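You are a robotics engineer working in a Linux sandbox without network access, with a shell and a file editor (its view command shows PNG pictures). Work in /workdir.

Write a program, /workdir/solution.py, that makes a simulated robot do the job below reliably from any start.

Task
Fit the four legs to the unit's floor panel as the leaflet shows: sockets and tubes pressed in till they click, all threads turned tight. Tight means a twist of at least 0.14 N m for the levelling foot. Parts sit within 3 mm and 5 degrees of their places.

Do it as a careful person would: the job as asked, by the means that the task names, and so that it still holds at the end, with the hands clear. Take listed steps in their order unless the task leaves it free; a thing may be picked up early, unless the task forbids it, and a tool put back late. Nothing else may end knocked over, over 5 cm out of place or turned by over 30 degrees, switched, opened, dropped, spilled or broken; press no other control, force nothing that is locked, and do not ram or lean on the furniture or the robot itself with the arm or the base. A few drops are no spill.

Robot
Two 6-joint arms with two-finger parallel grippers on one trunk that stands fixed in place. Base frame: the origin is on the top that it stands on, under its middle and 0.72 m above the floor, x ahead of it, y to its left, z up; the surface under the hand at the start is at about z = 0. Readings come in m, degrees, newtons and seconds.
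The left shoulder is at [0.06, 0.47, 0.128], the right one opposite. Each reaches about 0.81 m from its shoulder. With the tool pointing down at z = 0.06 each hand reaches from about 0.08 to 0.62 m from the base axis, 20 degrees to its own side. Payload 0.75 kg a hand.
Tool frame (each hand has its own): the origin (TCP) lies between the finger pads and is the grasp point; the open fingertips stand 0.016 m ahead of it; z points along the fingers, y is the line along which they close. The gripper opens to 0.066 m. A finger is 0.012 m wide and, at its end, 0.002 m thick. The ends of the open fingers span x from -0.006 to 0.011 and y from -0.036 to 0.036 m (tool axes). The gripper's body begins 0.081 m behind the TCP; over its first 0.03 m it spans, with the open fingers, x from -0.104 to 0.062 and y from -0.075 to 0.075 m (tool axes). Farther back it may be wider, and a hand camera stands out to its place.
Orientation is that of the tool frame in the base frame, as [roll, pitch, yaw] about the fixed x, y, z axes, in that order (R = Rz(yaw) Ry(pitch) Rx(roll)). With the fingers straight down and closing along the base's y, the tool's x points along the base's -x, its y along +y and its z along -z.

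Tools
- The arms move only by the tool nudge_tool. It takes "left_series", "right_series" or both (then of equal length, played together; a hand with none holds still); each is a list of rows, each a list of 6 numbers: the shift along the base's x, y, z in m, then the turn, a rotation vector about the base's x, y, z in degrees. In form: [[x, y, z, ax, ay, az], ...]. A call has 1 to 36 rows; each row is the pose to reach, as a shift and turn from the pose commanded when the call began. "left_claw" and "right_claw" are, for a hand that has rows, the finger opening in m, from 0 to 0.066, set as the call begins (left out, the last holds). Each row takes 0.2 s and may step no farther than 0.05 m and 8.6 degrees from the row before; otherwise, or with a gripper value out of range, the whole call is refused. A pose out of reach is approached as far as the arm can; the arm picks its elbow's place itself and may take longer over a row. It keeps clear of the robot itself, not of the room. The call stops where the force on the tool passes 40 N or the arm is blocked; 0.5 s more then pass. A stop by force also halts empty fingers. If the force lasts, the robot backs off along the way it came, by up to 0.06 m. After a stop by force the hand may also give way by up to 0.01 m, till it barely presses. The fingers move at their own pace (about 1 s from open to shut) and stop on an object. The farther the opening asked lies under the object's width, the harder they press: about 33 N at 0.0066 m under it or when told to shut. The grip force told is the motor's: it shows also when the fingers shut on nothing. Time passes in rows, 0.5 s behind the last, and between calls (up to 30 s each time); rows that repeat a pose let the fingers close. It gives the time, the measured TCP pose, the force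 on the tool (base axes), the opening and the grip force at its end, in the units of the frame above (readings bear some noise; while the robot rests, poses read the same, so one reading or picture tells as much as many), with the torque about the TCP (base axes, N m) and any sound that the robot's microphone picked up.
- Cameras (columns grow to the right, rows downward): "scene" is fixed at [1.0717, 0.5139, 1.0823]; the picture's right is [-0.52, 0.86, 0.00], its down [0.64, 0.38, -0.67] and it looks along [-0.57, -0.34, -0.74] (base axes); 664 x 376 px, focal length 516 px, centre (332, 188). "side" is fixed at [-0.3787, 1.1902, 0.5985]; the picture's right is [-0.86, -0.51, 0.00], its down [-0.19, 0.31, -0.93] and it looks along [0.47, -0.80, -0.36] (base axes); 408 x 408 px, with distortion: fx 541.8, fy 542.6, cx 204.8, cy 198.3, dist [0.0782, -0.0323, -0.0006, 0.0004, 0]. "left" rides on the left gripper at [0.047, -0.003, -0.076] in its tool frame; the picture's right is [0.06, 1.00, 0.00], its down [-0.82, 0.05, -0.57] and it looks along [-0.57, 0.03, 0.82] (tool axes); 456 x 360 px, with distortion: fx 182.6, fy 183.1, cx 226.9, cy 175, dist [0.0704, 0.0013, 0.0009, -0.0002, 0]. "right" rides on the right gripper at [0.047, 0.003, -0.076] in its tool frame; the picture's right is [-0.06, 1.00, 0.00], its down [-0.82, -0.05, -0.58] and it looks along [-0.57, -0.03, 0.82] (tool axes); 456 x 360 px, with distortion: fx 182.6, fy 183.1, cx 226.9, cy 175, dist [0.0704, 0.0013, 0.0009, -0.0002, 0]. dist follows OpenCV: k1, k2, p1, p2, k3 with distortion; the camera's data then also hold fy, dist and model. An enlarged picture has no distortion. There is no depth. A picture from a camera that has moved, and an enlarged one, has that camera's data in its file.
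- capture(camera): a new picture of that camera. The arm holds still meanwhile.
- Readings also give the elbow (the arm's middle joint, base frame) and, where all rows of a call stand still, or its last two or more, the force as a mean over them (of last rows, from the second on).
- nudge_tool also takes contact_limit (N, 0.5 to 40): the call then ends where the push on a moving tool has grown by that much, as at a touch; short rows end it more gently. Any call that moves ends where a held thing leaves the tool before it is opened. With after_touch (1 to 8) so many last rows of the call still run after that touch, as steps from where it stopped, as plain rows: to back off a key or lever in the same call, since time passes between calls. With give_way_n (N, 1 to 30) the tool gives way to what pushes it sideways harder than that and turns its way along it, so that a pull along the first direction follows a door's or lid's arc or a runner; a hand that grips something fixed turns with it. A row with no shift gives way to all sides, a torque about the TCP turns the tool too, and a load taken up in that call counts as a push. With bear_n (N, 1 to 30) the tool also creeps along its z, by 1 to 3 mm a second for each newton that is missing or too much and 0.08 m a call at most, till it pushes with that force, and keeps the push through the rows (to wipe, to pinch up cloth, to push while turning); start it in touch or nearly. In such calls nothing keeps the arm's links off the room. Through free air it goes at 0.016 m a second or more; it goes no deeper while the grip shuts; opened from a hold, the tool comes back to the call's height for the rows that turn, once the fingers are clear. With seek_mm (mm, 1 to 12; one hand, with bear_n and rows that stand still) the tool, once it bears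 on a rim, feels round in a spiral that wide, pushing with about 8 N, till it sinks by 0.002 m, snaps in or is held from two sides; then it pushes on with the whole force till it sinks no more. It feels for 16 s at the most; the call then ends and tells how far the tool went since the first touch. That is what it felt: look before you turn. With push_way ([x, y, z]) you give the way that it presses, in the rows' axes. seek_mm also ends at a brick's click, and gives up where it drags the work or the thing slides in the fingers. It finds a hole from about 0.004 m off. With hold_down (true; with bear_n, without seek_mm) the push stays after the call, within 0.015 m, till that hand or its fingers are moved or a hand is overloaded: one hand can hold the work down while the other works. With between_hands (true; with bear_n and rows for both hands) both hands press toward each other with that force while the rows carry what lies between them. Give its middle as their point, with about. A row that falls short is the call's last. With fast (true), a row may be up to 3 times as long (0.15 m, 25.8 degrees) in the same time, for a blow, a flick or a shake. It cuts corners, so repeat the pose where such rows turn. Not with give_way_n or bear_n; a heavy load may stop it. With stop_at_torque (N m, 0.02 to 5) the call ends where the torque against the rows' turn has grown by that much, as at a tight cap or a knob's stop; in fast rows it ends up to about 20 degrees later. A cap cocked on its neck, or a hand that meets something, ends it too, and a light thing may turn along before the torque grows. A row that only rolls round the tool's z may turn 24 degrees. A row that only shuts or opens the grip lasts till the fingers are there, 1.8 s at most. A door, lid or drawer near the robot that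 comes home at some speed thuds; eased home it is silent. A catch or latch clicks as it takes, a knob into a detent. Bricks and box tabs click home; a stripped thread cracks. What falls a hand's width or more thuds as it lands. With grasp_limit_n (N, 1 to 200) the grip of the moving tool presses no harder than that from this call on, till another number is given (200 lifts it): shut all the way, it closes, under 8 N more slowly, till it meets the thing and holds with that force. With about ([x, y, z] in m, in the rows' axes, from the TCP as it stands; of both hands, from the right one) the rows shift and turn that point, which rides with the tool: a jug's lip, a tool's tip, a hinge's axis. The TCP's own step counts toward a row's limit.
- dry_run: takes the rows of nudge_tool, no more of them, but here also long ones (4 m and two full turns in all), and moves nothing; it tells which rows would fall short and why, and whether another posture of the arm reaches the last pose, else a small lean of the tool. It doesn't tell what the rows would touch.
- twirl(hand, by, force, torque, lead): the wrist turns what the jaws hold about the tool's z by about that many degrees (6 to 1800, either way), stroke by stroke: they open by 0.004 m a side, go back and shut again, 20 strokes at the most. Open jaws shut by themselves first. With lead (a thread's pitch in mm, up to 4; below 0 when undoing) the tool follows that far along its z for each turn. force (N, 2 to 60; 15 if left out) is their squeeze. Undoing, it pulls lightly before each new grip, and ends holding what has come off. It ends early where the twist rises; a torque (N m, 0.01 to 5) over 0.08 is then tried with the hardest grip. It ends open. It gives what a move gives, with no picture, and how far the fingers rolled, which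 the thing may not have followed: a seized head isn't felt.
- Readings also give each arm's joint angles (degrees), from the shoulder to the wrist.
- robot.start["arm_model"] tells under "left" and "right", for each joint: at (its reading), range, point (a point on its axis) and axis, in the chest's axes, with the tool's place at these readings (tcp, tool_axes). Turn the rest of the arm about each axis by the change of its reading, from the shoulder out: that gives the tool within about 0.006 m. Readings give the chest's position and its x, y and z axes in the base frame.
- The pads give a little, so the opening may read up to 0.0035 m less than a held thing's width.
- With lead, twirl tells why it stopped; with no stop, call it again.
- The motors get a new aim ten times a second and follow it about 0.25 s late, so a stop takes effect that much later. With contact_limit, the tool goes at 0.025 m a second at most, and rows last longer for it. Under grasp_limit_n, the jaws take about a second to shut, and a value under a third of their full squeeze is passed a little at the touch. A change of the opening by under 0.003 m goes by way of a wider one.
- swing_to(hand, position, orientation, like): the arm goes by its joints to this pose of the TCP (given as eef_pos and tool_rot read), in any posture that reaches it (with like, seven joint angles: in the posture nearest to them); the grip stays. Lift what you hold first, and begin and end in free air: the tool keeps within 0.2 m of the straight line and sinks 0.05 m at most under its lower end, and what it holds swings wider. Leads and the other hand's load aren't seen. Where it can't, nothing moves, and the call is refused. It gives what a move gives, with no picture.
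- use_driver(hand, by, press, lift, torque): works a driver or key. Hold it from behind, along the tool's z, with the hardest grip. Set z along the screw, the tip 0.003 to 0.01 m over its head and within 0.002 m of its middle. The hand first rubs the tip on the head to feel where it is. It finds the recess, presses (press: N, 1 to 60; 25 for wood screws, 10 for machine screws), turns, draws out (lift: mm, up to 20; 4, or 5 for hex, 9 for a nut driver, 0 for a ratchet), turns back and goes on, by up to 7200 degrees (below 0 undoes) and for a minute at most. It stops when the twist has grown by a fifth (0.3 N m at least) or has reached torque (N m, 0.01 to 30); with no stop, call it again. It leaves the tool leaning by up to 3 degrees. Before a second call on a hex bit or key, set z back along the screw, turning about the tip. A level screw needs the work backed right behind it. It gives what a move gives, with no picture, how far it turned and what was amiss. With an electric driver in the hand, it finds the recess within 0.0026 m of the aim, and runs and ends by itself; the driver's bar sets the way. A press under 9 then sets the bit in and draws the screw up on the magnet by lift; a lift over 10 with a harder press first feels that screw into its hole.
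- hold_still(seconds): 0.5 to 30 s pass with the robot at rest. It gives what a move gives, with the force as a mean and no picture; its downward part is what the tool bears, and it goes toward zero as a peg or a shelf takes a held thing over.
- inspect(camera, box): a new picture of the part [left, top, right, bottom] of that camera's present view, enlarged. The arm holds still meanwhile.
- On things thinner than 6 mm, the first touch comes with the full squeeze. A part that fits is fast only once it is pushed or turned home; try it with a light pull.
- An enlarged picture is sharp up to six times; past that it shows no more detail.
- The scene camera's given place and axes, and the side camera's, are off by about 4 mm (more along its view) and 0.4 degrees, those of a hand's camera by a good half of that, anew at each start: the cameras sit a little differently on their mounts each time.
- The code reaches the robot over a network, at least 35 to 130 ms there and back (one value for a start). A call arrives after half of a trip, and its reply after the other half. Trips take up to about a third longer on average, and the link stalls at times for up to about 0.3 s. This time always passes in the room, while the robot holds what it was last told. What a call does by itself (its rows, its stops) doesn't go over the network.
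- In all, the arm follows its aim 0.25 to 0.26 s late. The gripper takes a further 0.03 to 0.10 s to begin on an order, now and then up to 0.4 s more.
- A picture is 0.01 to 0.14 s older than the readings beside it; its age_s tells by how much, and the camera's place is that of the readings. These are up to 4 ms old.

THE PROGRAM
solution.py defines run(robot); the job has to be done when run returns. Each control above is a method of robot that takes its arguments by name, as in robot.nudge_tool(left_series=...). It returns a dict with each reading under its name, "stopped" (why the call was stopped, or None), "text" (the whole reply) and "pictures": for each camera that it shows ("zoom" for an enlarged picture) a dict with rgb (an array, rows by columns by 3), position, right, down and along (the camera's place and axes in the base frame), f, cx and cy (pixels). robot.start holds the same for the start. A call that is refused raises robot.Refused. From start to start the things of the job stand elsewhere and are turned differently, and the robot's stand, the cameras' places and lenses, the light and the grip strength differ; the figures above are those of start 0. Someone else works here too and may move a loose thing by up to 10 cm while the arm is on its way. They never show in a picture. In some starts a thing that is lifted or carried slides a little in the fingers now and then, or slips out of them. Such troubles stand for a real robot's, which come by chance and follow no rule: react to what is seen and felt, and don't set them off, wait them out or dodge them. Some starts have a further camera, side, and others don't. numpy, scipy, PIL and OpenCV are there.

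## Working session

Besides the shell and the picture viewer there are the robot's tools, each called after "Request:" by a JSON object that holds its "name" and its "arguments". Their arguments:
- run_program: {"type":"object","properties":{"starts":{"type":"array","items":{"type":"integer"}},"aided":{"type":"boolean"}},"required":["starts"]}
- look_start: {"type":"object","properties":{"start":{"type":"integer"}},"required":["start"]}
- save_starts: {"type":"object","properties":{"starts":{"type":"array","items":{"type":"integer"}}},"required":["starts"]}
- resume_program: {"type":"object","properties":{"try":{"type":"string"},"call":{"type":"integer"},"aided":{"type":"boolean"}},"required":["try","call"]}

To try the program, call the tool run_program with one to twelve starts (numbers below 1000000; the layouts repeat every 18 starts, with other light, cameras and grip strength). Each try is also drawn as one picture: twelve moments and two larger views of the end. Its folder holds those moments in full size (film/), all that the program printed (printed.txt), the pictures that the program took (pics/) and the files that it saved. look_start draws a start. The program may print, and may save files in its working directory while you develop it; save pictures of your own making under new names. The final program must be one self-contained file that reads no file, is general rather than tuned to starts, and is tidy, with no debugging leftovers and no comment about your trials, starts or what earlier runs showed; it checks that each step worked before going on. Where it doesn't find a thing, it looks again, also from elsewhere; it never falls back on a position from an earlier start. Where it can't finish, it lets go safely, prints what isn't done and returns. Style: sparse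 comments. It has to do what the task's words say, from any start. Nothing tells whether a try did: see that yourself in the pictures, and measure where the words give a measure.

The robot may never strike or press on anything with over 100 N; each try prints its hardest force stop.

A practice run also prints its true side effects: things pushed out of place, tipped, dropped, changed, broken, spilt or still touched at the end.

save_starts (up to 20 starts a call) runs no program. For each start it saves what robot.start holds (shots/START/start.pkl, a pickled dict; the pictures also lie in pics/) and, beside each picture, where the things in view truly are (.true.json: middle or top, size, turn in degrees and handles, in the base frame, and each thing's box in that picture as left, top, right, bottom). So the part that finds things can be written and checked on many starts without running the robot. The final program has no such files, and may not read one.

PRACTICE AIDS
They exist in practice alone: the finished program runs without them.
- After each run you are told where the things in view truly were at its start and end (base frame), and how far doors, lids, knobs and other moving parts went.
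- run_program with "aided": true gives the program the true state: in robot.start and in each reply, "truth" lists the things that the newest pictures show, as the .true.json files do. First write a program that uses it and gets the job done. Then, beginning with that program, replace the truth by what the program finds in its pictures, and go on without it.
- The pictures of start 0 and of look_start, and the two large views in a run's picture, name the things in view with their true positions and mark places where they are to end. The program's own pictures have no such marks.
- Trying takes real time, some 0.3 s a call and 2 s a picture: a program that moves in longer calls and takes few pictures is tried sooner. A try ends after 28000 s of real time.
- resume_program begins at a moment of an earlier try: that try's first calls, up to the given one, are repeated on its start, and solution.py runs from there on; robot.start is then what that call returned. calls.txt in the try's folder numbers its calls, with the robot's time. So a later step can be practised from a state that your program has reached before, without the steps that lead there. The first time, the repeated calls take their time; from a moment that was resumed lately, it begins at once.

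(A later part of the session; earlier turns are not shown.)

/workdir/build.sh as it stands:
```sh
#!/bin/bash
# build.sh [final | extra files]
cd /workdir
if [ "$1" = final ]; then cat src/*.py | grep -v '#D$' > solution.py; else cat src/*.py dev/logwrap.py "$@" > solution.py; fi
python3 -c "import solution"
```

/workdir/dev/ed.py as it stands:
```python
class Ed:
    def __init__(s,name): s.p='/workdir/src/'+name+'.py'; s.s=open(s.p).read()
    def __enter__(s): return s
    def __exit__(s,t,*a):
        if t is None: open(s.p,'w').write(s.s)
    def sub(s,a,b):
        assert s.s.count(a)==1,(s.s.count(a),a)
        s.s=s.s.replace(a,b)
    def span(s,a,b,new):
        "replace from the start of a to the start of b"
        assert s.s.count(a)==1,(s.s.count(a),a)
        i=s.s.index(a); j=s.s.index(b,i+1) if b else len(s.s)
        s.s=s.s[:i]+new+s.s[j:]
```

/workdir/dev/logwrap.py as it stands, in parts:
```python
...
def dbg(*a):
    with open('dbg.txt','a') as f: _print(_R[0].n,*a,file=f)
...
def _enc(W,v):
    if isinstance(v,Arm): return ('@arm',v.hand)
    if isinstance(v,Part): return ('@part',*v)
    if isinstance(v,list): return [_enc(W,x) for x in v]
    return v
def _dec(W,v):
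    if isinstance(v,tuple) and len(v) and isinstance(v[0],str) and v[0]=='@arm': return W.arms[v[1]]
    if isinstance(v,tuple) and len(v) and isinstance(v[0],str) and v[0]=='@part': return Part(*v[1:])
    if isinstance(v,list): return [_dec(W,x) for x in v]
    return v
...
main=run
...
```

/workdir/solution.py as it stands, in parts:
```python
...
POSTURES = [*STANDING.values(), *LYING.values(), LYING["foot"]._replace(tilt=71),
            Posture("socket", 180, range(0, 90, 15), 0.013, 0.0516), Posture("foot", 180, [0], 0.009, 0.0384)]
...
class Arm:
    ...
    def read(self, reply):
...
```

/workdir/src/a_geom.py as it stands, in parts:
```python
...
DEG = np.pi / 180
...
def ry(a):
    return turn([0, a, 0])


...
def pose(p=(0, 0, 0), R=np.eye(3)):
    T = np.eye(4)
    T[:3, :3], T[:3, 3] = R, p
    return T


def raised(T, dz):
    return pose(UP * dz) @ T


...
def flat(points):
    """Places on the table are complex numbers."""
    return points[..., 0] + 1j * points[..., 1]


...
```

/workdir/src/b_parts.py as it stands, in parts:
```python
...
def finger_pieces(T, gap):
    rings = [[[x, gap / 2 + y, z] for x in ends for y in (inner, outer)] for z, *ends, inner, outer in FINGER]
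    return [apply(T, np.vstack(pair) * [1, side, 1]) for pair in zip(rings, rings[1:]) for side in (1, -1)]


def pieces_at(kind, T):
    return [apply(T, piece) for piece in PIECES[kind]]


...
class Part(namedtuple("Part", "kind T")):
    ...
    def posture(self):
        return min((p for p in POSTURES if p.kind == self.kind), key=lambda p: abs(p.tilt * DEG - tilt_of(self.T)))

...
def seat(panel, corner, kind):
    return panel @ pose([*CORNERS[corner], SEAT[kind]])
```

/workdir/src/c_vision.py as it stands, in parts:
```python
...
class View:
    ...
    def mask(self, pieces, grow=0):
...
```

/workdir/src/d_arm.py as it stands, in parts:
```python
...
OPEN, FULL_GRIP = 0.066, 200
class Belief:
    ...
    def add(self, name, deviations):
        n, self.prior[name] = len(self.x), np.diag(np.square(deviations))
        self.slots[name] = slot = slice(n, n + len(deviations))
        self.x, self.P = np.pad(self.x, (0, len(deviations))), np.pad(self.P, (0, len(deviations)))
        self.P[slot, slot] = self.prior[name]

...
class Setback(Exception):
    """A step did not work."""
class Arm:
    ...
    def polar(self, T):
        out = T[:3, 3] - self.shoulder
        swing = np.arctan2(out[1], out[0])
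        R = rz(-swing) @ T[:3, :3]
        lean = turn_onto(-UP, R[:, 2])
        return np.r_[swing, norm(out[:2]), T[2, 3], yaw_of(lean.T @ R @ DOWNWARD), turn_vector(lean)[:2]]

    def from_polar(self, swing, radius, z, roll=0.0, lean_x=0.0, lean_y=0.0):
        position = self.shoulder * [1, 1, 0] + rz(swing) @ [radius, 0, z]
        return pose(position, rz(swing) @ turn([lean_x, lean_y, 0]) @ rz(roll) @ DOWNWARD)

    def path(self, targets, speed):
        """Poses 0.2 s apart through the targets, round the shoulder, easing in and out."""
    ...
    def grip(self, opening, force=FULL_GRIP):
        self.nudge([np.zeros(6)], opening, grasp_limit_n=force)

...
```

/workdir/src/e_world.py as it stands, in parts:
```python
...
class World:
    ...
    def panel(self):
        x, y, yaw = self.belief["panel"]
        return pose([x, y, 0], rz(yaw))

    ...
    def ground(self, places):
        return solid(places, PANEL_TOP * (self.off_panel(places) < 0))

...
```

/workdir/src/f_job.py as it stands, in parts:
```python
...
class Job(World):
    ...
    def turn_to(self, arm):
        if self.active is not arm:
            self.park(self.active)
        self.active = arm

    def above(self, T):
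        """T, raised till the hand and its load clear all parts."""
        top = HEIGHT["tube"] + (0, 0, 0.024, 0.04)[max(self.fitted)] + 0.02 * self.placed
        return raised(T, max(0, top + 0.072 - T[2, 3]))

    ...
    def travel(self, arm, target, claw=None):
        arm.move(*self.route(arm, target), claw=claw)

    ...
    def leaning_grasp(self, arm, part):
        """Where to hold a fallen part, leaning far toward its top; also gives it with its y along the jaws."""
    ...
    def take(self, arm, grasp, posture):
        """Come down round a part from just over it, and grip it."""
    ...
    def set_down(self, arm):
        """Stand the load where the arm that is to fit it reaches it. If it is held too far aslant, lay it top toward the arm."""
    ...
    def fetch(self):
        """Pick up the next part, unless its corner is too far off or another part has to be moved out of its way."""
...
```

```bash
cd /workdir && python3 - <<'EOF'
import sys,re; sys.path.insert(0,'dev')
from ed import Ed
with Ed('d_arm') as e:
    e.sub('self.q = self.command = self.held = None','self.q = self.command = self.load = self.held = None')
with Ed('e_world') as e:
    e.sub('''            view.covered = view.mask(finger_pieces(arm.T, arm.gap), round(view.focal[0] * margin))
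''','''            view.fingers = view.mask(finger_pieces(arm.T, arm.gap), round(view.focal[0] * margin))
            view.covered = view.fingers | view.mask(pieces_at(arm.load, arm.T @ arm.held) if arm.load else [], 6)
''')
with Ed('f_job') as e:
    e.sub('self.load, self.placed, self.unseen = None, False, 0','self.placed, self.unseen = False, 0')
    e.sub('[self.active] if self.load else','[self.active] if self.active.load else')
    e.span('        if part.kind != listed.kind or','        self.take(arm, grasp, part.posture)','''        if part.kind != listed.kind:
            self.decoys.append(listed)
        if part.posture.tilt:
            self.fitter = None
            grasp, part = self.leaning_grasp(arm, part)
            self.travel(arm, raised(grasp, 0.05))
        self.note(part)
        if part.kind != listed.kind and not part.posture.tilt:
            raise Setback(f"what looked like a {listed.kind} is a {part.kind}")
''')
    e.sub('self.loose.insert(0, Part(kind, pose(self.ground(flat(Part(kind, goal).middle)))))','self.note(Part(kind, goal))')
    e.sub('    def nearest(self','''    def note(self, part):
        self.loose.append(Part(part.kind, pose(self.ground(flat(part.middle)))))

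    def forget(self, part):
        self.loose = [other for other in self.loose if other is not part]

    def nearest(self''')
    e.sub('''                self.loose = [other for other in self.loose if other is not part]
                return seen''','''                self.forget(part)
                return seen''')
    e.sub('''        self.loose = [other for other in self.loose if other is not part]
        self.decoys''','''        self.forget(part)
        self.decoys''')
    e.sub('''        pivot = pose([0, 0, 0.01])
''','''        pivot, view.covered = pose([0, 0, 0.01]), view.fingers
''')
    e.sub('view.covered |= view.mask(pieces_at(*part), 3)','view.covered = view.fingers | view.mask(pieces_at(*part), 3)')
    e.sub('''        fingers = view.covered
        view.covered = fingers | view''','''        view.covered = view.fingers | view''')
    e.sub('view.covered, view.T = fingers,','view.covered, view.T = view.fingers,')
    e.sub('else 0.003):\n                self.placed','else 0.003) or arm.clicks:\n                self.placed')
    e.sub('arm.from_polar(swing, radius, z, roll) for roll in (half','arm.from_polar(swing, radius - 0.003, z, roll) for roll in (half')
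    e.span('        if not (self.placed or self.load)','        goal = None if','''        if not (self.placed or self.active.load):
            return self.fetch()
        if self.active.load and self.active is not self.fitter:
            return self.set_down(self.active)
        arm = self.fitter
        self.turn_to(arm)
''')
    e.sub('if self.load and len(self.failures)','if self.active.load and len(self.failures)')
    e.sub('''                if self.load:
                    self.fitter''','''                if self.active.load:
                    self.fitter''')
    e.s=e.s.replace('self.load','arm.load')
EOF
cat > dev/e10.py <<'EOF'

_put=Job.put_on; _seen=set()
def _drop(self,arm):
    k=sum(self.fitted)
    if k not in _seen and k%4 in(0,2):
        _seen.add(k); rng=np.random.default_rng(int(abs(self.panel[0,3])*1e7)+k)
        a,b=arm.polar(arm.T),arm.polar(self.seat()); s=rng.uniform(0,1); p=a+s*(b-a)
        lean=rng.choice([0,30,50,60])
        T=self.above(arm.from_polar(p[0],min(p[1],.48),0,0)@pose(R=ry(-lean*DEG)))
        self.travel(arm,T); arm.grip(OPEN); arm.grip(0)
        dbg('DROP',self.kind,lean,T[:3,3])
        raise Setback('test drop')
    return _put(self,arm)
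Job.put_on=_drop
EOF
./build.sh dev/e10.py
```

```text
(no output)
```

Request:
{"name": "run_program", "arguments": {"starts": [4,5,7,8,10,12], "aided": true}}

```text
start 4: the program crashed; ended at 98 s after 61 calls; force stops 0; side effects: none; picture: runs/017_start4/film.png
truly, at the start (base frame, m): unit floor panel middle [0.244, 0.227, 0.009], turned -11.0 degrees; leg socket middle [0.209, 0.497, 0.02], turned -168.0 degrees; leg tube middle [0.28, 0.454, 0.045], turned -95.0 degrees; levelling foot middle [0.363, 0.434, 0.018], turned 177.0 degrees; leg socket middle [0.101, 0.002, 0.02], turned 21.0 degrees; leg tube middle [0.156, -0.088, 0.045], turned -156.0 degrees; levelling foot middle [0.245, 0.017, 0.018], turned -109.0 degrees; leg socket middle [0.31, 0.58, 0.02], turned 131.0 degrees; leg tube middle [0.429, 0.608, 0.045], turned 72.0 degrees; levelling foot middle [0.136, 0.599, 0.018], turned -55.0 degrees; leg socket middle [0.457, -0.003, 0.02], turned -87.0 degrees; leg tube middle [0.363, -0.045, 0.045], turned -7.0 degrees; levelling foot middle [0.342, -0.128, 0.018], turned -76.0 degrees; spoon rest middle [0.327, -0.238, 0.025], turned 0.0 degrees; spoon rest middle [0.235, -0.238, 0.025], turned 0.0 degrees; spoon rest middle [0.419, -0.238, 0.025], turned 0.0 degrees
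truly, at the end (base frame, m): unit floor panel middle [0.244, 0.227, 0.009], turned -11.0 degrees; leg socket middle [0.209, 0.497, 0.02], turned -168.0 degrees; leg tube middle [0.28, 0.454, 0.045], turned -95.0 degrees; levelling foot middle [0.363, 0.434, 0.018], turned 177.0 degrees; leg socket middle [0.101, 0.002, 0.02], turned 21.0 degrees; leg tube middle [0.156, -0.088, 0.045], turned -156.0 degrees; levelling foot middle [0.245, 0.017, 0.018], turned -109.0 degrees; leg socket middle [0.31, 0.58, 0.02], turned 131.0 degrees; leg tube middle [0.429, 0.608, 0.045], turned 72.0 degrees; levelling foot middle [0.136, 0.599, 0.018], turned -55.0 degrees; leg socket middle [0.457, -0.003, 0.02], turned -87.0 degrees; leg tube middle [0.363, -0.045, 0.045], turned -7.0 degrees; levelling foot middle [0.342, -0.128, 0.018], turned -76.0 degrees; spoon rest middle [0.235, -0.238, 0.025], turned 0.0 degrees; cross divider middle [0.315, -0.31, 0.027], turned 0.0 degrees; cross divider middle [0.315, -0.354, 0.027], turned 0.0 degrees
Traceback (most recent call last):
  File "solution.py", line 1615, in run
    try: main(robot)
         ~~~~^^^^^^^
  File "solution.py", line 1547, in run
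    Job(robot).work()
    ~~~~~~~~~~~~~~~^^
  File "solution.py", line 1537, in work
    step()
    ~~~~^^
  File "solution.py", line 1479, in advance
    return self.fetch()
           ~~~~~~~~~~^^
  File "solution.py", line 1464, in fetch
    mark(self, self.kind, part.T[:2, 3], fetcher.hand, self.corner, self.fitter.hand)  #D
    ~~~~^^^^^^^^^^^^^^^^^^^^^^^^^^^^^^^^^^^^^^^^^^^^^^^^^^^^^^^^^^^^^^^^^^^^^^^^^^^^^
  File "solution.py", line 1596, in mark
    _pk.dump(dict(W={k:_enc(W,v) for k,v in W.__dict__.items() if k not in('arms','belief','robot','lenses')},belief=W.belief.__dict__,arms={h:{k:v for k,v in a.__dict__.items() if k not in('belief','robot')} for h,a in W.arms.items()}),open('ck_%d.pkl'%W.robot.n,'wb'))
    ~~~~~~~~^^^^^^^^^^^^^^^^^^^^^^^^^^^^^^^^^^^^^^^^^^^^^^^^^^^^^^^^^^^^^^^^^^^^^^^^^^^^^^^^^^^^^^^^^^^^^^^^^^^^^^^^^^^^^^^^^^^^^^^^^^^^^^^^^^^^^^^^^^^^^^^^^^^^^^^^^^^^^^^^^^^^^^^^^^^^^^^^^^^^^^^^^^^^^^^^^^^^^^^^^^^^^^^^^^^^^^^^^^^^^^^^^^^^^^^^^^^^^^^^^^^^^^^^^^^^^^^^^^
_pickle.PicklingError: Can't pickle <class '<run_path>.Posture'>: import of module '<run_path>' failed

start 5: the program crashed; ended at 100 s after 61 calls; force stops 0; side effects: none; picture: runs/017_start5/film.png
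truly, at the start (base frame, m): unit floor panel middle [0.293, 0.021, 0.009], turned -1.0 degrees; leg socket middle [0.207, 0.218, 0.02], turned -9.0 degrees; leg tube middle [0.412, 0.484, 0.045], turned 38.0 degrees; levelling foot middle [0.299, 0.351, 0.018], turned -128.0 degrees; leg socket middle [0.348, -0.343, 0.02], turned -68.0 degrees; leg tube middle [0.172, -0.324, 0.045], turned 1.0 degrees; levelling foot middle [0.462, -0.203, 0.018], turned -35.0 degrees; leg socket middle [0.547, 0.343, 0.02], turned -91.0 degrees; leg tube middle [0.294, 0.473, 0.045], turned 31.0 degrees; levelling foot middle [0.388, 0.306, 0.018], turned -92.0 degrees; leg socket middle [0.454, -0.338, 0.02], turned 114.0 degrees; leg tube middle [0.305, -0.153, 0.045], turned -125.0 degrees; levelling foot middle [0.262, -0.291, 0.018], turned 23.0 degrees; leaflet middle [0.608, 0.032, 0.092], turned -91.0 degrees; spoon rest middle [0.327, -0.438, 0.025], turned 0.0 degrees; spoon rest middle [0.419, -0.438, 0.025], turned 0.0 degrees
truly, at the end (base frame, m): unit floor panel middle [0.293, 0.021, 0.009], turned -1.0 degrees; leg socket middle [0.207, 0.218, 0.02], turned -9.0 degrees; leg tube middle [0.412, 0.484, 0.045], turned 38.0 degrees; levelling foot middle [0.299, 0.351, 0.018], turned -128.0 degrees; leg socket middle [0.348, -0.343, 0.02], turned -68.0 degrees; leg tube middle [0.172, -0.324, 0.045], turned 1.0 degrees; levelling foot middle [0.462, -0.203, 0.018], turned -35.0 degrees; leg socket middle [0.547, 0.343, 0.02], turned -91.0 degrees; leg tube middle [0.294, 0.473, 0.045], turned 31.0 degrees; levelling foot middle [0.388, 0.306, 0.018], turned -92.0 degrees; leg socket middle [0.454, -0.338, 0.02], turned 114.0 degrees; leg tube middle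 [0.305, -0.153, 0.045], turned -125.0 degrees; levelling foot middle [0.262, -0.291, 0.018], turned 23.0 degrees; spoon rest middle [0.235, -0.438, 0.025], turned 0.0 degrees; orange work t-shirt middle [0.171, 0.789, 0.044], its own corners (two of the hem, then the upper outer ends) [[0.134, 0.781, 0.003], [0.097, 0.817, 0.002], [0.221, 0.859, 0.001], [0.247, 0.677, 0.001]], the middle of its top edge [0.17, 0.783, 0.009], 13% lying open; spoon rest middle [0.327, -0.438, 0.025], turned 0.0 degrees
Traceback (most recent call last):
  File "solution.py", line 1615, in run
    try: main(robot)
         ~~~~^^^^^^^
  File "solution.py", line 1547, in run
    Job(robot).work()
    ~~~~~~~~~~~~~~~^^
  File "solution.py", line 1537, in work
    step()
    ~~~~^^
  File "solution.py", line 1479, in advance
    return self.fetch()
           ~~~~~~~~~~^^
  File "solution.py", line 1464, in fetch
    mark(self, self.kind, part.T[:2, 3], fetcher.hand, self.corner, self.fitter.hand)  #D
    ~~~~^^^^^^^^^^^^^^^^^^^^^^^^^^^^^^^^^^^^^^^^^^^^^^^^^^^^^^^^^^^^^^^^^^^^^^^^^^^^^
  File "solution.py", line 1596, in mark
    _pk.dump(dict(W={k:_enc(W,v) for k,v in W.__dict__.items() if k not in('arms','belief','robot','lenses')},belief=W.belief.__dict__,arms={h:{k:v for k,v in a.__dict__.items() if k not in('belief','robot')} for h,a in W.arms.items()}),open('ck_%d.pkl'%W.robot.n,'wb'))
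    ~~~~~~~~^^^^^^^^^^^^^^^^^^^^^^^^^^^^^^^^^^^^^^^^^^^^^^^^^^^^^^^^^^^^^^^^^^^^^^^^^^^^^^^^^^^^^^^^^^^^^^^^^^^^^^^^^^^^^^^^^^^^^^^^^^^^^^^^^^^^^^^^^^^^^^^^^^^^^^^^^^^^^^^^^^^^^^^^^^^^^^^^^^^^^^^^^^^^^^^^^^^^^^^^^^^^^^^^^^^^^^^^^^^^^^^^^^^^^^^^^^^^^^^^^^^^^^^^^^^^^^^^^^
_pickle.PicklingError: Can't pickle <class '<run_path>.Posture'>: import of module '<run_path>' failed

start 7: the program crashed; ended at 101 s after 61 calls; force stops 0; side effects: none; picture: runs/017_start7/film.png
truly, at the start (base frame, m): unit floor panel middle [0.254, 0.037, 0.009], turned 87.0 degrees; leg socket middle [0.385, 0.362, 0.02], turned 154.0 degrees; leg tube middle [0.456, 0.258, 0.045], turned 16.0 degrees; levelling foot middle [0.259, 0.346, 0.018], turned -138.0 degrees; leg socket middle [0.437, -0.17, 0.02], turned -10.0 degrees; leg tube middle [0.561, -0.238, 0.045], turned 93.0 degrees; levelling foot middle [0.26, -0.354, 0.018], turned 94.0 degrees; leg socket middle [0.13, 0.294, 0.02], turned 125.0 degrees; leg tube middle [0.447, 0.102, 0.045], turned -101.0 degrees; levelling foot middle [0.476, 0.381, 0.018], turned 179.0 degrees; leg socket middle [0.257, -0.254, 0.02], turned 93.0 degrees; leg tube middle [0.401, -0.304, 0.045], turned -43.0 degrees; levelling foot middle [0.143, -0.238, 0.018], turned 50.0 degrees; leaflet middle [0.601, 0.039, 0.092], turned -90.0 degrees; spoon rest middle [0.327, -0.438, 0.025], turned 0.0 degrees; spoon rest middle [0.419, -0.438, 0.025], turned 0.0 degrees
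truly, at the end (base frame, m): unit floor panel middle [0.254, 0.037, 0.009], turned 87.0 degrees; leg socket middle [0.385, 0.362, 0.02], turned 154.0 degrees; leg tube middle [0.456, 0.258, 0.045], turned 16.0 degrees; levelling foot middle [0.259, 0.346, 0.018], turned -138.0 degrees; leg socket middle [0.437, -0.17, 0.02], turned -10.0 degrees; leg tube middle [0.561, -0.238, 0.045], turned 93.0 degrees; levelling foot middle [0.26, -0.354, 0.018], turned 94.0 degrees; leg socket middle [0.13, 0.294, 0.02], turned 125.0 degrees; leg tube middle [0.447, 0.102, 0.045], turned -101.0 degrees; levelling foot middle [0.476, 0.381, 0.018], turned 179.0 degrees; leg socket middle [0.257, -0.254, 0.02], turned 93.0 degrees; leg tube middle [0.401, -0.304, 0.045], turned -43.0 degrees; levelling foot middle [0.143, -0.238, 0.018], turned 50.0 degrees; spoon rest middle [0.235, -0.438, 0.025], turned 0.0 degrees; orange work t-shirt middle [0.171, 0.789, 0.044], its own corners (two of the hem, then the upper outer ends) [[0.134, 0.781, 0.003], [0.097, 0.817, 0.002], [0.221, 0.859, 0.001], [0.247, 0.677, 0.001]], the middle of its top edge [0.17, 0.783, 0.009], 13% lying open; spoon rest middle [0.327, -0.438, 0.025], turned 0.0 degrees
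Traceback (most recent call last):
  File "solution.py", line 1615, in run
    try: main(robot)
         ~~~~^^^^^^^
  File "solution.py", line 1547, in run
    Job(robot).work()
    ~~~~~~~~~~~~~~~^^
  File "solution.py", line 1537, in work
    step()
    ~~~~^^
  File "solution.py", line 1479, in advance
    return self.fetch()
           ~~~~~~~~~~^^
  File "solution.py", line 1464, in fetch
    mark(self, self.kind, part.T[:2, 3], fetcher.hand, self.corner, self.fitter.hand)  #D
    ~~~~^^^^^^^^^^^^^^^^^^^^^^^^^^^^^^^^^^^^^^^^^^^^^^^^^^^^^^^^^^^^^^^^^^^^^^^^^^^^^
  File "solution.py", line 1596, in mark
    _pk.dump(dict(W={k:_enc(W,v) for k,v in W.__dict__.items() if k not in('arms','belief','robot','lenses')},belief=W.belief.__dict__,arms={h:{k:v for k,v in a.__dict__.items() if k not in('belief','robot')} for h,a in W.arms.items()}),open('ck_%d.pkl'%W.robot.n,'wb'))
    ~~~~~~~~^^^^^^^^^^^^^^^^^^^^^^^^^^^^^^^^^^^^^^^^^^^^^^^^^^^^^^^^^^^^^^^^^^^^^^^^^^^^^^^^^^^^^^^^^^^^^^^^^^^^^^^^^^^^^^^^^^^^^^^^^^^^^^^^^^^^^^^^^^^^^^^^^^^^^^^^^^^^^^^^^^^^^^^^^^^^^^^^^^^^^^^^^^^^^^^^^^^^^^^^^^^^^^^^^^^^^^^^^^^^^^^^^^^^^^^^^^^^^^^^^^^^^^^^^^^^^^^^^^
_pickle.PicklingError: Can't pickle <class '<run_path>.Posture'>: import of module '<run_path>' failed

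start 8: the program crashed; ended at 100 s after 61 calls; force stops 0; side effects: none; picture: runs/017_start8/film.png
truly, at the start (base frame, m): unit floor panel middle [0.263, 0.077, 0.009], turned 179.0 degrees; leg socket middle [0.451, 0.296, 0.02], turned 54.0 degrees; leg tube middle [0.235, 0.272, 0.045], turned 108.0 degrees; levelling foot middle [0.339, 0.26, 0.018], turned -32.0 degrees; leg socket middle [0.247, -0.278, 0.02], turned 4.0 degrees; leg tube middle [0.186, -0.35, 0.045], turned -80.0 degrees; levelling foot middle [0.154, -0.173, 0.018], turned -85.0 degrees; leg socket middle [0.127, 0.35, 0.02], turned 118.0 degrees; leg tube middle [0.499, 0.437, 0.045], turned 106.0 degrees; levelling foot middle [0.287, 0.348, 0.018], turned -169.0 degrees; leg socket middle [0.375, -0.227, 0.02], turned 37.0 degrees; leg tube middle [0.512, -0.248, 0.045], turned -98.0 degrees; levelling foot middle [0.25, -0.143, 0.018], turned -54.0 degrees; leaflet middle [0.596, 0.108, 0.092], turned -89.0 degrees; spoon rest middle [0.327, -0.438, 0.025], turned 0.0 degrees; spoon rest middle [0.419, -0.438, 0.025], turned 0.0 degrees
truly, at the end (base frame, m): unit floor panel middle [0.263, 0.077, 0.009], turned 179.0 degrees; leg socket middle [0.451, 0.296, 0.02], turned 54.0 degrees; leg tube middle [0.235, 0.272, 0.045], turned 108.0 degrees; levelling foot middle [0.339, 0.26, 0.018], turned -32.0 degrees; leg socket middle [0.247, -0.278, 0.02], turned 4.0 degrees; leg tube middle [0.186, -0.35, 0.045], turned -80.0 degrees; levelling foot middle [0.154, -0.173, 0.018], turned -85.0 degrees; leg socket middle [0.127, 0.35, 0.02], turned 118.0 degrees; leg tube middle [0.499, 0.437, 0.045], turned 106.0 degrees; levelling foot middle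 [0.287, 0.348, 0.018], turned -169.0 degrees; leg socket middle [0.375, -0.227, 0.02], turned 37.0 degrees; leg tube middle [0.512, -0.248, 0.045], turned -98.0 degrees; levelling foot middle [0.25, -0.143, 0.018], turned -54.0 degrees; spoon rest middle [0.235, -0.438, 0.025], turned 0.0 degrees; orange work t-shirt middle [0.171, 0.789, 0.044], its own corners (two of the hem, then the upper outer ends) [[0.134, 0.781, 0.003], [0.097, 0.817, 0.002], [0.221, 0.859, 0.001], [0.247, 0.677, 0.001]], the middle of its top edge [0.17, 0.783, 0.009], 13% lying open; spoon rest middle [0.327, -0.438, 0.025], turned 0.0 degrees
Traceback (most recent call last):
  File "solution.py", line 1615, in run
    try: main(robot)
         ~~~~^^^^^^^
  File "solution.py", line 1547, in run
    Job(robot).work()
    ~~~~~~~~~~~~~~~^^
  File "solution.py", line 1537, in work
    step()
    ~~~~^^
  File "solution.py", line 1479, in advance
    return self.fetch()
           ~~~~~~~~~~^^
  File "solution.py", line 1464, in fetch
    mark(self, self.kind, part.T[:2, 3], fetcher.hand, self.corner, self.fitter.hand)  #D
    ~~~~^^^^^^^^^^^^^^^^^^^^^^^^^^^^^^^^^^^^^^^^^^^^^^^^^^^^^^^^^^^^^^^^^^^^^^^^^^^^^
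  File "solution.py", line 1596, in mark
    _pk.dump(dict(W={k:_enc(W,v) for k,v in W.__dict__.items() if k not in('arms','belief','robot','lenses')},belief=W.belief.__dict__,arms={h:{k:v for k,v in a.__dict__.items() if k not in('belief','robot')} for h,a in W.arms.items()}),open('ck_%d.pkl'%W.robot.n,'wb'))
    ~~~~~~~~^^^^^^^^^^^^^^^^^^^^^^^^^^^^^^^^^^^^^^^^^^^^^^^^^^^^^^^^^^^^^^^^^^^^^^^^^^^^^^^^^^^^^^^^^^^^^^^^^^^^^^^^^^^^^^^^^^^^^^^^^^^^^^^^^^^^^^^^^^^^^^^^^^^^^^^^^^^^^^^^^^^^^^^^^^^^^^^^^^^^^^^^^^^^^^^^^^^^^^^^^^^^^^^^^^^^^^^^^^^^^^^^^^^^^^^^^^^^^^^^^^^^^^^^^^^^^^^^^^
_pickle.PicklingError: Can't pickle <class '<run_path>.Posture'>: import of module '<run_path>' failed

start 10: the program crashed; ended at 98 s after 61 calls; force stops 0; side effects: none; picture: runs/017_start10/film.png
truly, at the start (base frame, m): unit floor panel middle [0.346, 0.021, 0.009], turned -89.0 degrees; leg socket middle [0.555, 0.35, 0.02], turned -66.0 degrees; leg tube middle [0.316, 0.257, 0.045], turned -88.0 degrees; levelling foot middle [0.118, 0.343, 0.018], turned 156.0 degrees; leg socket middle [0.499, -0.267, 0.02], turned -31.0 degrees; leg tube middle [0.371, -0.312, 0.045], turned -167.0 degrees; levelling foot middle [0.252, -0.285, 0.018], turned -65.0 degrees; leg socket middle [0.285, 0.465, 0.02], turned -72.0 degrees; leg tube middle [0.132, 0.245, 0.045], turned -16.0 degrees; levelling foot middle [0.113, 0.164, 0.018], turned 51.0 degrees; leg socket middle [0.099, 0.015, 0.02], turned -55.0 degrees; leg tube middle [0.498, -0.399, 0.045], turned -22.0 degrees; levelling foot middle [0.248, -0.373, 0.018], turned -92.0 degrees; leaflet middle [0.596, 0.057, 0.092], turned -95.0 degrees; spoon rest middle [0.327, -0.438, 0.025], turned 0.0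 degrees; spoon rest middle [0.235, -0.438, 0.025], turned 0.0 degrees
truly, at the end (base frame, m): unit floor panel middle [0.346, 0.021, 0.009], turned -89.0 degrees; leg socket middle [0.555, 0.35, 0.02], turned -66.0 degrees; leg tube middle [0.316, 0.257, 0.045], turned -88.0 degrees; levelling foot middle [0.118, 0.343, 0.018], turned 156.0 degrees; leg socket middle [0.499, -0.267, 0.02], turned -31.0 degrees; leg tube middle [0.371, -0.312, 0.045], turned -167.0 degrees; levelling foot middle [0.252, -0.285, 0.018], turned -65.0 degrees; leg socket middle [0.285, 0.465, 0.02], turned -72.0 degrees; leg tube middle [0.132, 0.245, 0.045], turned -16.0 degrees; levelling foot middle [0.113, 0.164, 0.018], turned 51.0 degrees; leg socket middle [0.099, 0.015, 0.02], turned -55.0 degrees; leg tube middle [0.498, -0.399, 0.045], turned -22.0 degrees; levelling foot middle [0.248, -0.373, 0.018], turned -92.0 degrees; spoon rest middle [0.235, -0.438, 0.025], turned 0.0 degrees; orange work t-shirt middle [0.171, 0.788, 0.044], its own corners (two of the hem, then the upper outer ends) [[0.135, 0.781, 0.003], [0.097, 0.817, 0.002], [0.221, 0.859, 0.001], [0.248, 0.677, 0.001]], the middle of its top edge [0.17, 0.783, 0.009], 13% lying open; spoon rest middle [0.327, -0.438, 0.025], turned 0.0 degrees
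Traceback (most recent call last):
  File "solution.py", line 1615, in run
    try: main(robot)
         ~~~~^^^^^^^
  File "solution.py", line 1547, in run
    Job(robot).work()
    ~~~~~~~~~~~~~~~^^
  File "solution.py", line 1537, in work
    step()
    ~~~~^^
  File "solution.py", line 1479, in advance
    return self.fetch()
           ~~~~~~~~~~^^
  File "solution.py", line 1464, in fetch
    mark(self, self.kind, part.T[:2, 3], fetcher.hand, self.corner, self.fitter.hand)  #D
    ~~~~^^^^^^^^^^^^^^^^^^^^^^^^^^^^^^^^^^^^^^^^^^^^^^^^^^^^^^^^^^^^^^^^^^^^^^^^^^^^^
  File "solution.py", line 1596, in mark
    _pk.dump(dict(W={k:_enc(W,v) for k,v in W.__dict__.items() if k not in('arms','belief','robot','lenses')},belief=W.belief.__dict__,arms={h:{k:v for k,v in a.__dict__.items() if k not in('belief','robot')} for h,a in W.arms.items()}),open('ck_%d.pkl'%W.robot.n,'wb'))
    ~~~~~~~~^^^^^^^^^^^^^^^^^^^^^^^^^^^^^^^^^^^^^^^^^^^^^^^^^^^^^^^^^^^^^^^^^^^^^^^^^^^^^^^^^^^^^^^^^^^^^^^^^^^^^^^^^^^^^^^^^^^^^^^^^^^^^^^^^^^^^^^^^^^^^^^^^^^^^^^^^^^^^^^^^^^^^^^^^^^^^^^^^^^^^^^^^^^^^^^^^^^^^^^^^^^^^^^^^^^^^^^^^^^^^^^^^^^^^^^^^^^^^^^^^^^^^^^^^^^^^^^^^^
_pickle.PicklingError: Can't pickle <class '<run_path>.Posture'>: import of module '<run_path>' failed

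start 12: the program crashed; ended at 99 s after 61 calls; force stops 0; side effects: none; picture: runs/017_start12/film.png
truly, at the start (base frame, m): unit floor panel middle [0.351, 0.02, 0.009], turned -88.0 degrees; leg socket middle [0.11, 0.3, 0.02], turned 73.0 degrees; leg tube middle [0.587, 0.406, 0.045], turned -175.0 degrees; levelling foot middle [0.446, 0.33, 0.018], turned 37.0 degrees; leg socket middle [0.059, -0.134, 0.02], turned 131.0 degrees; leg tube middle [0.567, -0.291, 0.045], turned -121.0 degrees; levelling foot middle [0.128, 0.166, 0.018], turned -149.0 degrees; leg socket middle [0.28, 0.441, 0.02], turned 99.0 degrees; leg tube middle [0.37, 0.476, 0.045], turned -129.0 degrees; levelling foot middle [0.342, 0.312, 0.018], turned -8.0 degrees; leg socket middle [0.211, -0.328, 0.02], turned -112.0 degrees; leg tube middle [0.34, -0.308, 0.045], turned -110.0 degrees; levelling foot middle [0.294, -0.226, 0.018], turned -56.0 degrees; leaflet middle [0.591, 0.057, 0.092], turned -90.0 degrees
truly, at the end (base frame, m): unit floor panel middle [0.351, 0.02, 0.009], turned -88.0 degrees; leg socket middle [0.11, 0.3, 0.02], turned 73.0 degrees; leg tube middle [0.587, 0.406, 0.045], turned -175.0 degrees; levelling foot middle [0.446, 0.33, 0.018], turned 37.0 degrees; leg socket middle [0.059, -0.134, 0.02], turned 131.0 degrees; leg tube middle [0.567, -0.291, 0.045], turned -121.0 degrees; levelling foot middle [0.128, 0.166, 0.018], turned -149.0 degrees; leg socket middle [0.28, 0.441, 0.02], turned 99.0 degrees; leg tube middle [0.37, 0.476, 0.045], turned -129.0 degrees; levelling foot middle [0.342, 0.312, 0.018], turned -8.0 degrees; leg socket middle [0.211, -0.328, 0.02], turned -112.0 degrees; leg tube middle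 [0.34, -0.308, 0.045], turned -110.0 degrees; levelling foot middle [0.294, -0.226, 0.018], turned -56.0 degrees; spoon rest middle [0.235, -0.438, 0.025], turned 0.0 degrees; orange work t-shirt middle [0.171, 0.789, 0.044], its own corners (two of the hem, then the upper outer ends) [[0.134, 0.781, 0.003], [0.097, 0.817, 0.002], [0.221, 0.859, 0.001], [0.247, 0.677, 0.001]], the middle of its top edge [0.17, 0.783, 0.009], 13% lying open; spoon rest middle [0.327, -0.438, 0.025], turned 0.0 degrees
Traceback (most recent call last):
  File "solution.py", line 1615, in run
    try: main(robot)
         ~~~~^^^^^^^
  File "solution.py", line 1547, in run
    Job(robot).work()
    ~~~~~~~~~~~~~~~^^
  File "solution.py", line 1537, in work
    step()
    ~~~~^^
  File "solution.py", line 1479, in advance
    return self.fetch()
           ~~~~~~~~~~^^
  File "solution.py", line 1464, in fetch
    mark(self, self.kind, part.T[:2, 3], fetcher.hand, self.corner, self.fitter.hand)  #D
    ~~~~^^^^^^^^^^^^^^^^^^^^^^^^^^^^^^^^^^^^^^^^^^^^^^^^^^^^^^^^^^^^^^^^^^^^^^^^^^^^^
  File "solution.py", line 1596, in mark
    _pk.dump(dict(W={k:_enc(W,v) for k,v in W.__dict__.items() if k not in('arms','belief','robot','lenses')},belief=W.belief.__dict__,arms={h:{k:v for k,v in a.__dict__.items() if k not in('belief','robot')} for h,a in W.arms.items()}),open('ck_%d.pkl'%W.robot.n,'wb'))
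    ~~~~~~~~^^^^^^^^^^^^^^^^^^^^^^^^^^^^^^^^^^^^^^^^^^^^^^^^^^^^^^^^^^^^^^^^^^^^^^^^^^^^^^^^^^^^^^^^^^^^^^^^^^^^^^^^^^^^^^^^^^^^^^^^^^^^^^^^^^^^^^^^^^^^^^^^^^^^^^^^^^^^^^^^^^^^^^^^^^^^^^^^^^^^^^^^^^^^^^^^^^^^^^^^^^^^^^^^^^^^^^^^^^^^^^^^^^^^^^^^^^^^^^^^^^^^^^^^^^^^^^^^^^
_pickle.PicklingError: Can't pickle <class '<run_path>.Posture'>: import of module '<run_path>' failed
```

```bash
cd /workdir && python3 - <<'EOF'
p='dev/logwrap.py'; s=open(p).read()
s=s.replace("""    if isinstance(v,list): return [_enc""","""    if isinstance(v,Posture): return ('@posture',POSTURES.index(v))
    if isinstance(v,list): return [_enc""").replace("""    if isinstance(v,list): return [_dec""","""    if isinstance(v,tuple) and len(v) and isinstance(v[0],str) and v[0]=='@posture': return POSTURES[v[1]]
    if isinstance(v,list): return [_dec""")
s=s.replace("""    try: main(robot)
""","""    try: main(robot)
    except Exception:
        import traceback; t=traceback.format_exc(); dbg('!! CRASH',t); _print('CRASH',t.strip().splitlines()[-1][:200])
""")
open(p,'w').write(s)
EOF
./build.sh dev/e10.py; grep -h survey runs/017*/dbg.txt | cut -c1-400; python3 -m pyflakes solution.py 2>&1 | head; df -h /workdir | tail -1
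```

```text
61 survey [('t', 0.372, -0.312), ('s', 0.5, -0.264), ('s', 0.1, 0.016), ('s', 0.556, 0.352), ('t', 0.316, 0.256), ('f', 0.252, -0.284), ('f', 0.112, 0.164), ('t', 0.496, -0.396), ('s', 0.284, 0.464), ('f', 0.248, -0.372), ('t', 0.132, 0.244), ('f', 0.12, 0.344)] leaflet [0.5  0.07]
61 survey [('f', 0.344, 0.312), ('t', 0.34, -0.308), ('f', 0.448, 0.328), ('f', 0.132, 0.164), ('t', 0.564, -0.292), ('f', 0.296, -0.228), ('s', 0.212, -0.328), ('s', 0.06, -0.132), ('t', 0.592, 0.404), ('s', 0.284, 0.436), ('t', 0.372, 0.476), ('s', 0.112, 0.3)] leaflet [0.5  0.05]
61 survey [('t', 0.156, -0.084), ('t', 0.364, -0.04), ('f', 0.248, 0.02), ('s', 0.1, 0.004), ('f', 0.344, -0.124), ('s', 0.46, 0.0), ('t', 0.428, 0.612), ('t', 0.28, 0.456), ('s', 0.208, 0.5), ('f', 0.136, 0.6), ('f', 0.36, 0.436), ('s', 0.308, 0.584)] leaflet [0.52 0.25]
61 survey [('f', 0.376, 0.308), ('s', 0.54, 0.344), ('f', 0.456, -0.2), ('s', 0.452, -0.332), ('s', 0.344, -0.336), ('f', 0.288, 0.352), ('t', 0.296, -0.152), ('t', 0.404, 0.484), ('s', 0.2, 0.22), ('f', 0.26, -0.288), ('t', 0.168, -0.324), ('t', 0.284, 0.476)] leaflet [0.51 0.04]
61 survey [('t', 0.396, -0.304), ('t', 0.456, 0.26), ('t', 0.448, 0.104), ('s', 0.436, -0.168), ('s', 0.252, -0.252), ('f', 0.14, -0.236), ('f', 0.26, 0.348), ('s', 0.388, 0.364), ('f', 0.48, 0.384), ('t', 0.556, -0.236), ('f', 0.256, -0.352), ('s', 0.132, 0.296)] leaflet [0.51 0.04]
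61 survey [('t', 0.512, -0.248), ('s', 0.376, -0.228), ('s', 0.452, 0.292), ('f', 0.336, 0.26), ('f', 0.252, -0.144), ('f', 0.156, -0.172), ('s', 0.248, -0.28), ('f', 0.288, 0.348), ('t', 0.5, 0.436), ('t', 0.188, -0.352), ('t', 0.232, 0.272), ('s', 0.128, 0.348)] leaflet [0.51 0.1 ]
python3.13: No module named pyflakes
/dev/vda        252G  2.8G   79G   4% /
```

Request:
{"name": "run_program", "arguments": {"starts": [8,4], "aided": true}}

```text
start 8: the program ran to its end; ended at 529 s after 268 calls; force stops 0; side effects: leg socket0 is still touched; picture: runs/018_start8/film.png
truly, at the start (base frame, m): unit floor panel middle [0.263, 0.077, 0.009], turned 179.0 degrees; leg socket middle [0.451, 0.296, 0.02], turned 54.0 degrees; leg tube middle [0.235, 0.272, 0.045], turned 108.0 degrees; levelling foot middle [0.339, 0.26, 0.018], turned -32.0 degrees; leg socket middle [0.247, -0.278, 0.02], turned 4.0 degrees; leg tube middle [0.186, -0.35, 0.045], turned -80.0 degrees; levelling foot middle [0.154, -0.173, 0.018], turned -85.0 degrees; leg socket middle [0.127, 0.35, 0.02], turned 118.0 degrees; leg tube middle [0.499, 0.437, 0.045], turned 106.0 degrees; levelling foot middle [0.287, 0.348, 0.018], turned -169.0 degrees; leg socket middle [0.375, -0.227, 0.02], turned 37.0 degrees; leg tube middle [0.512, -0.248, 0.045], turned -98.0 degrees; levelling foot middle [0.25, -0.143, 0.018], turned -54.0 degrees; leaflet middle [0.596, 0.108, 0.092], turned -89.0 degrees; spoon rest middle [0.327, -0.438, 0.025], turned 0.0 degrees; spoon rest middle [0.419, -0.438, 0.025], turned 0.0 degrees
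truly, at the end (base frame, m): unit floor panel middle [0.263, 0.077, 0.009], turned 179.0 degrees; leg socket middle [0.472, 0.157, 0.03], turned 15.0 degrees; leg tube middle [0.235, 0.272, 0.045], turned 108.0 degrees; levelling foot middle [0.339, 0.26, 0.018], turned -32.0 degrees; leg socket middle [0.121, 0.0, 0.028], turned -1.0 degrees; leg tube middle [0.186, -0.35, 0.045], turned -80.0 degrees; levelling foot middle [0.154, -0.173, 0.018], turned -85.0 degrees; leg socket middle [0.125, 0.161, 0.028], turned 89.0 degrees; leg tube middle [0.499, 0.437, 0.045], turned 106.0 degrees; levelling foot middle [0.287, 0.348, 0.018], turned -169.0 degrees; leg socket middle [0.375, -0.227, 0.02], turned 37.0 degrees; leg tube middle [0.512, -0.248, 0.045], turned -98.0 degrees; levelling foot middle [0.25, -0.143, 0.018], turned -54.0 degrees; leaflet middle [0.596, 0.108, 0.092], turned -89.0 degrees; cross divider middle [0.315, -0.51, 0.027], turned 0.0 degrees; spoon rest middle [0.235, -0.438, 0.025], turned 0.0 degrees
82 Setback: test drop
196 Setback: test drop
CRASH ValueError: operands could not be broadcast together with shapes (180,360) (360,180)

start 4: the program ran to its end; ended at 369 s after 208 calls; force stops 0; side effects: leg socket1 is still touched; picture: runs/018_start4/film.png
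truly, at the start (base frame, m): unit floor panel middle [0.244, 0.227, 0.009], turned -11.0 degrees; leg socket middle [0.209, 0.497, 0.02], turned -168.0 degrees; leg tube middle [0.28, 0.454, 0.045], turned -95.0 degrees; levelling foot middle [0.363, 0.434, 0.018], turned 177.0 degrees; leg socket middle [0.101, 0.002, 0.02], turned 21.0 degrees; leg tube middle [0.156, -0.088, 0.045], turned -156.0 degrees; levelling foot middle [0.245, 0.017, 0.018], turned -109.0 degrees; leg socket middle [0.31, 0.58, 0.02], turned 131.0 degrees; leg tube middle [0.429, 0.608, 0.045], turned 72.0 degrees; levelling foot middle [0.136, 0.599, 0.018], turned -55.0 degrees; leg socket middle [0.457, -0.003, 0.02], turned -87.0 degrees; leg tube middle [0.363, -0.045, 0.045], turned -7.0 degrees; levelling foot middle [0.342, -0.128, 0.018], turned -76.0 degrees; spoon rest middle [0.327, -0.238, 0.025], turned 0.0 degrees; spoon rest middle [0.235, -0.238, 0.025], turned 0.0 degrees; spoon rest middle [0.419, -0.238, 0.025], turned 0.0 degrees
truly, at the end (base frame, m): unit floor panel middle [0.243, 0.227, 0.009], turned -11.0 degrees; leg socket middle [0.121, 0.333, 0.028], turned 79.0 degrees; leg tube middle [0.28, 0.454, 0.045], turned -95.0 degrees; levelling foot middle [0.363, 0.434, 0.018], turned 177.0 degrees; leg socket middle [0.122, -0.022, 0.02], turned -174.0 degrees; leg tube middle [0.156, -0.089, 0.045], turned -156.0 degrees; levelling foot middle [0.245, 0.017, 0.018], turned -109.0 degrees; leg socket middle [0.396, 0.279, 0.028], turned 79.0 degrees; leg tube middle [0.429, 0.608, 0.045], turned 72.0 degrees; levelling foot middle [0.136, 0.599, 0.018], turned -55.0 degrees; leg socket middle [0.457, -0.003, 0.02], turned -87.0 degrees; leg tube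 middle [0.363, -0.045, 0.045], turned -7.0 degrees; levelling foot middle [0.342, -0.128, 0.018], turned -76.0 degrees; spoon rest middle [0.235, -0.238, 0.025], turned 0.0 degrees; cross divider middle [0.315, -0.354, 0.027], turned 0.0 degrees; oak drawer insert middle [0.295, -0.61, 0.028], turned -90.0 degrees
82 Setback: the left arm was stopped: out of reach
137 Setback: test drop
CRASH ValueError: operands could not be broadcast together with shapes (180,360) (360,180)
```

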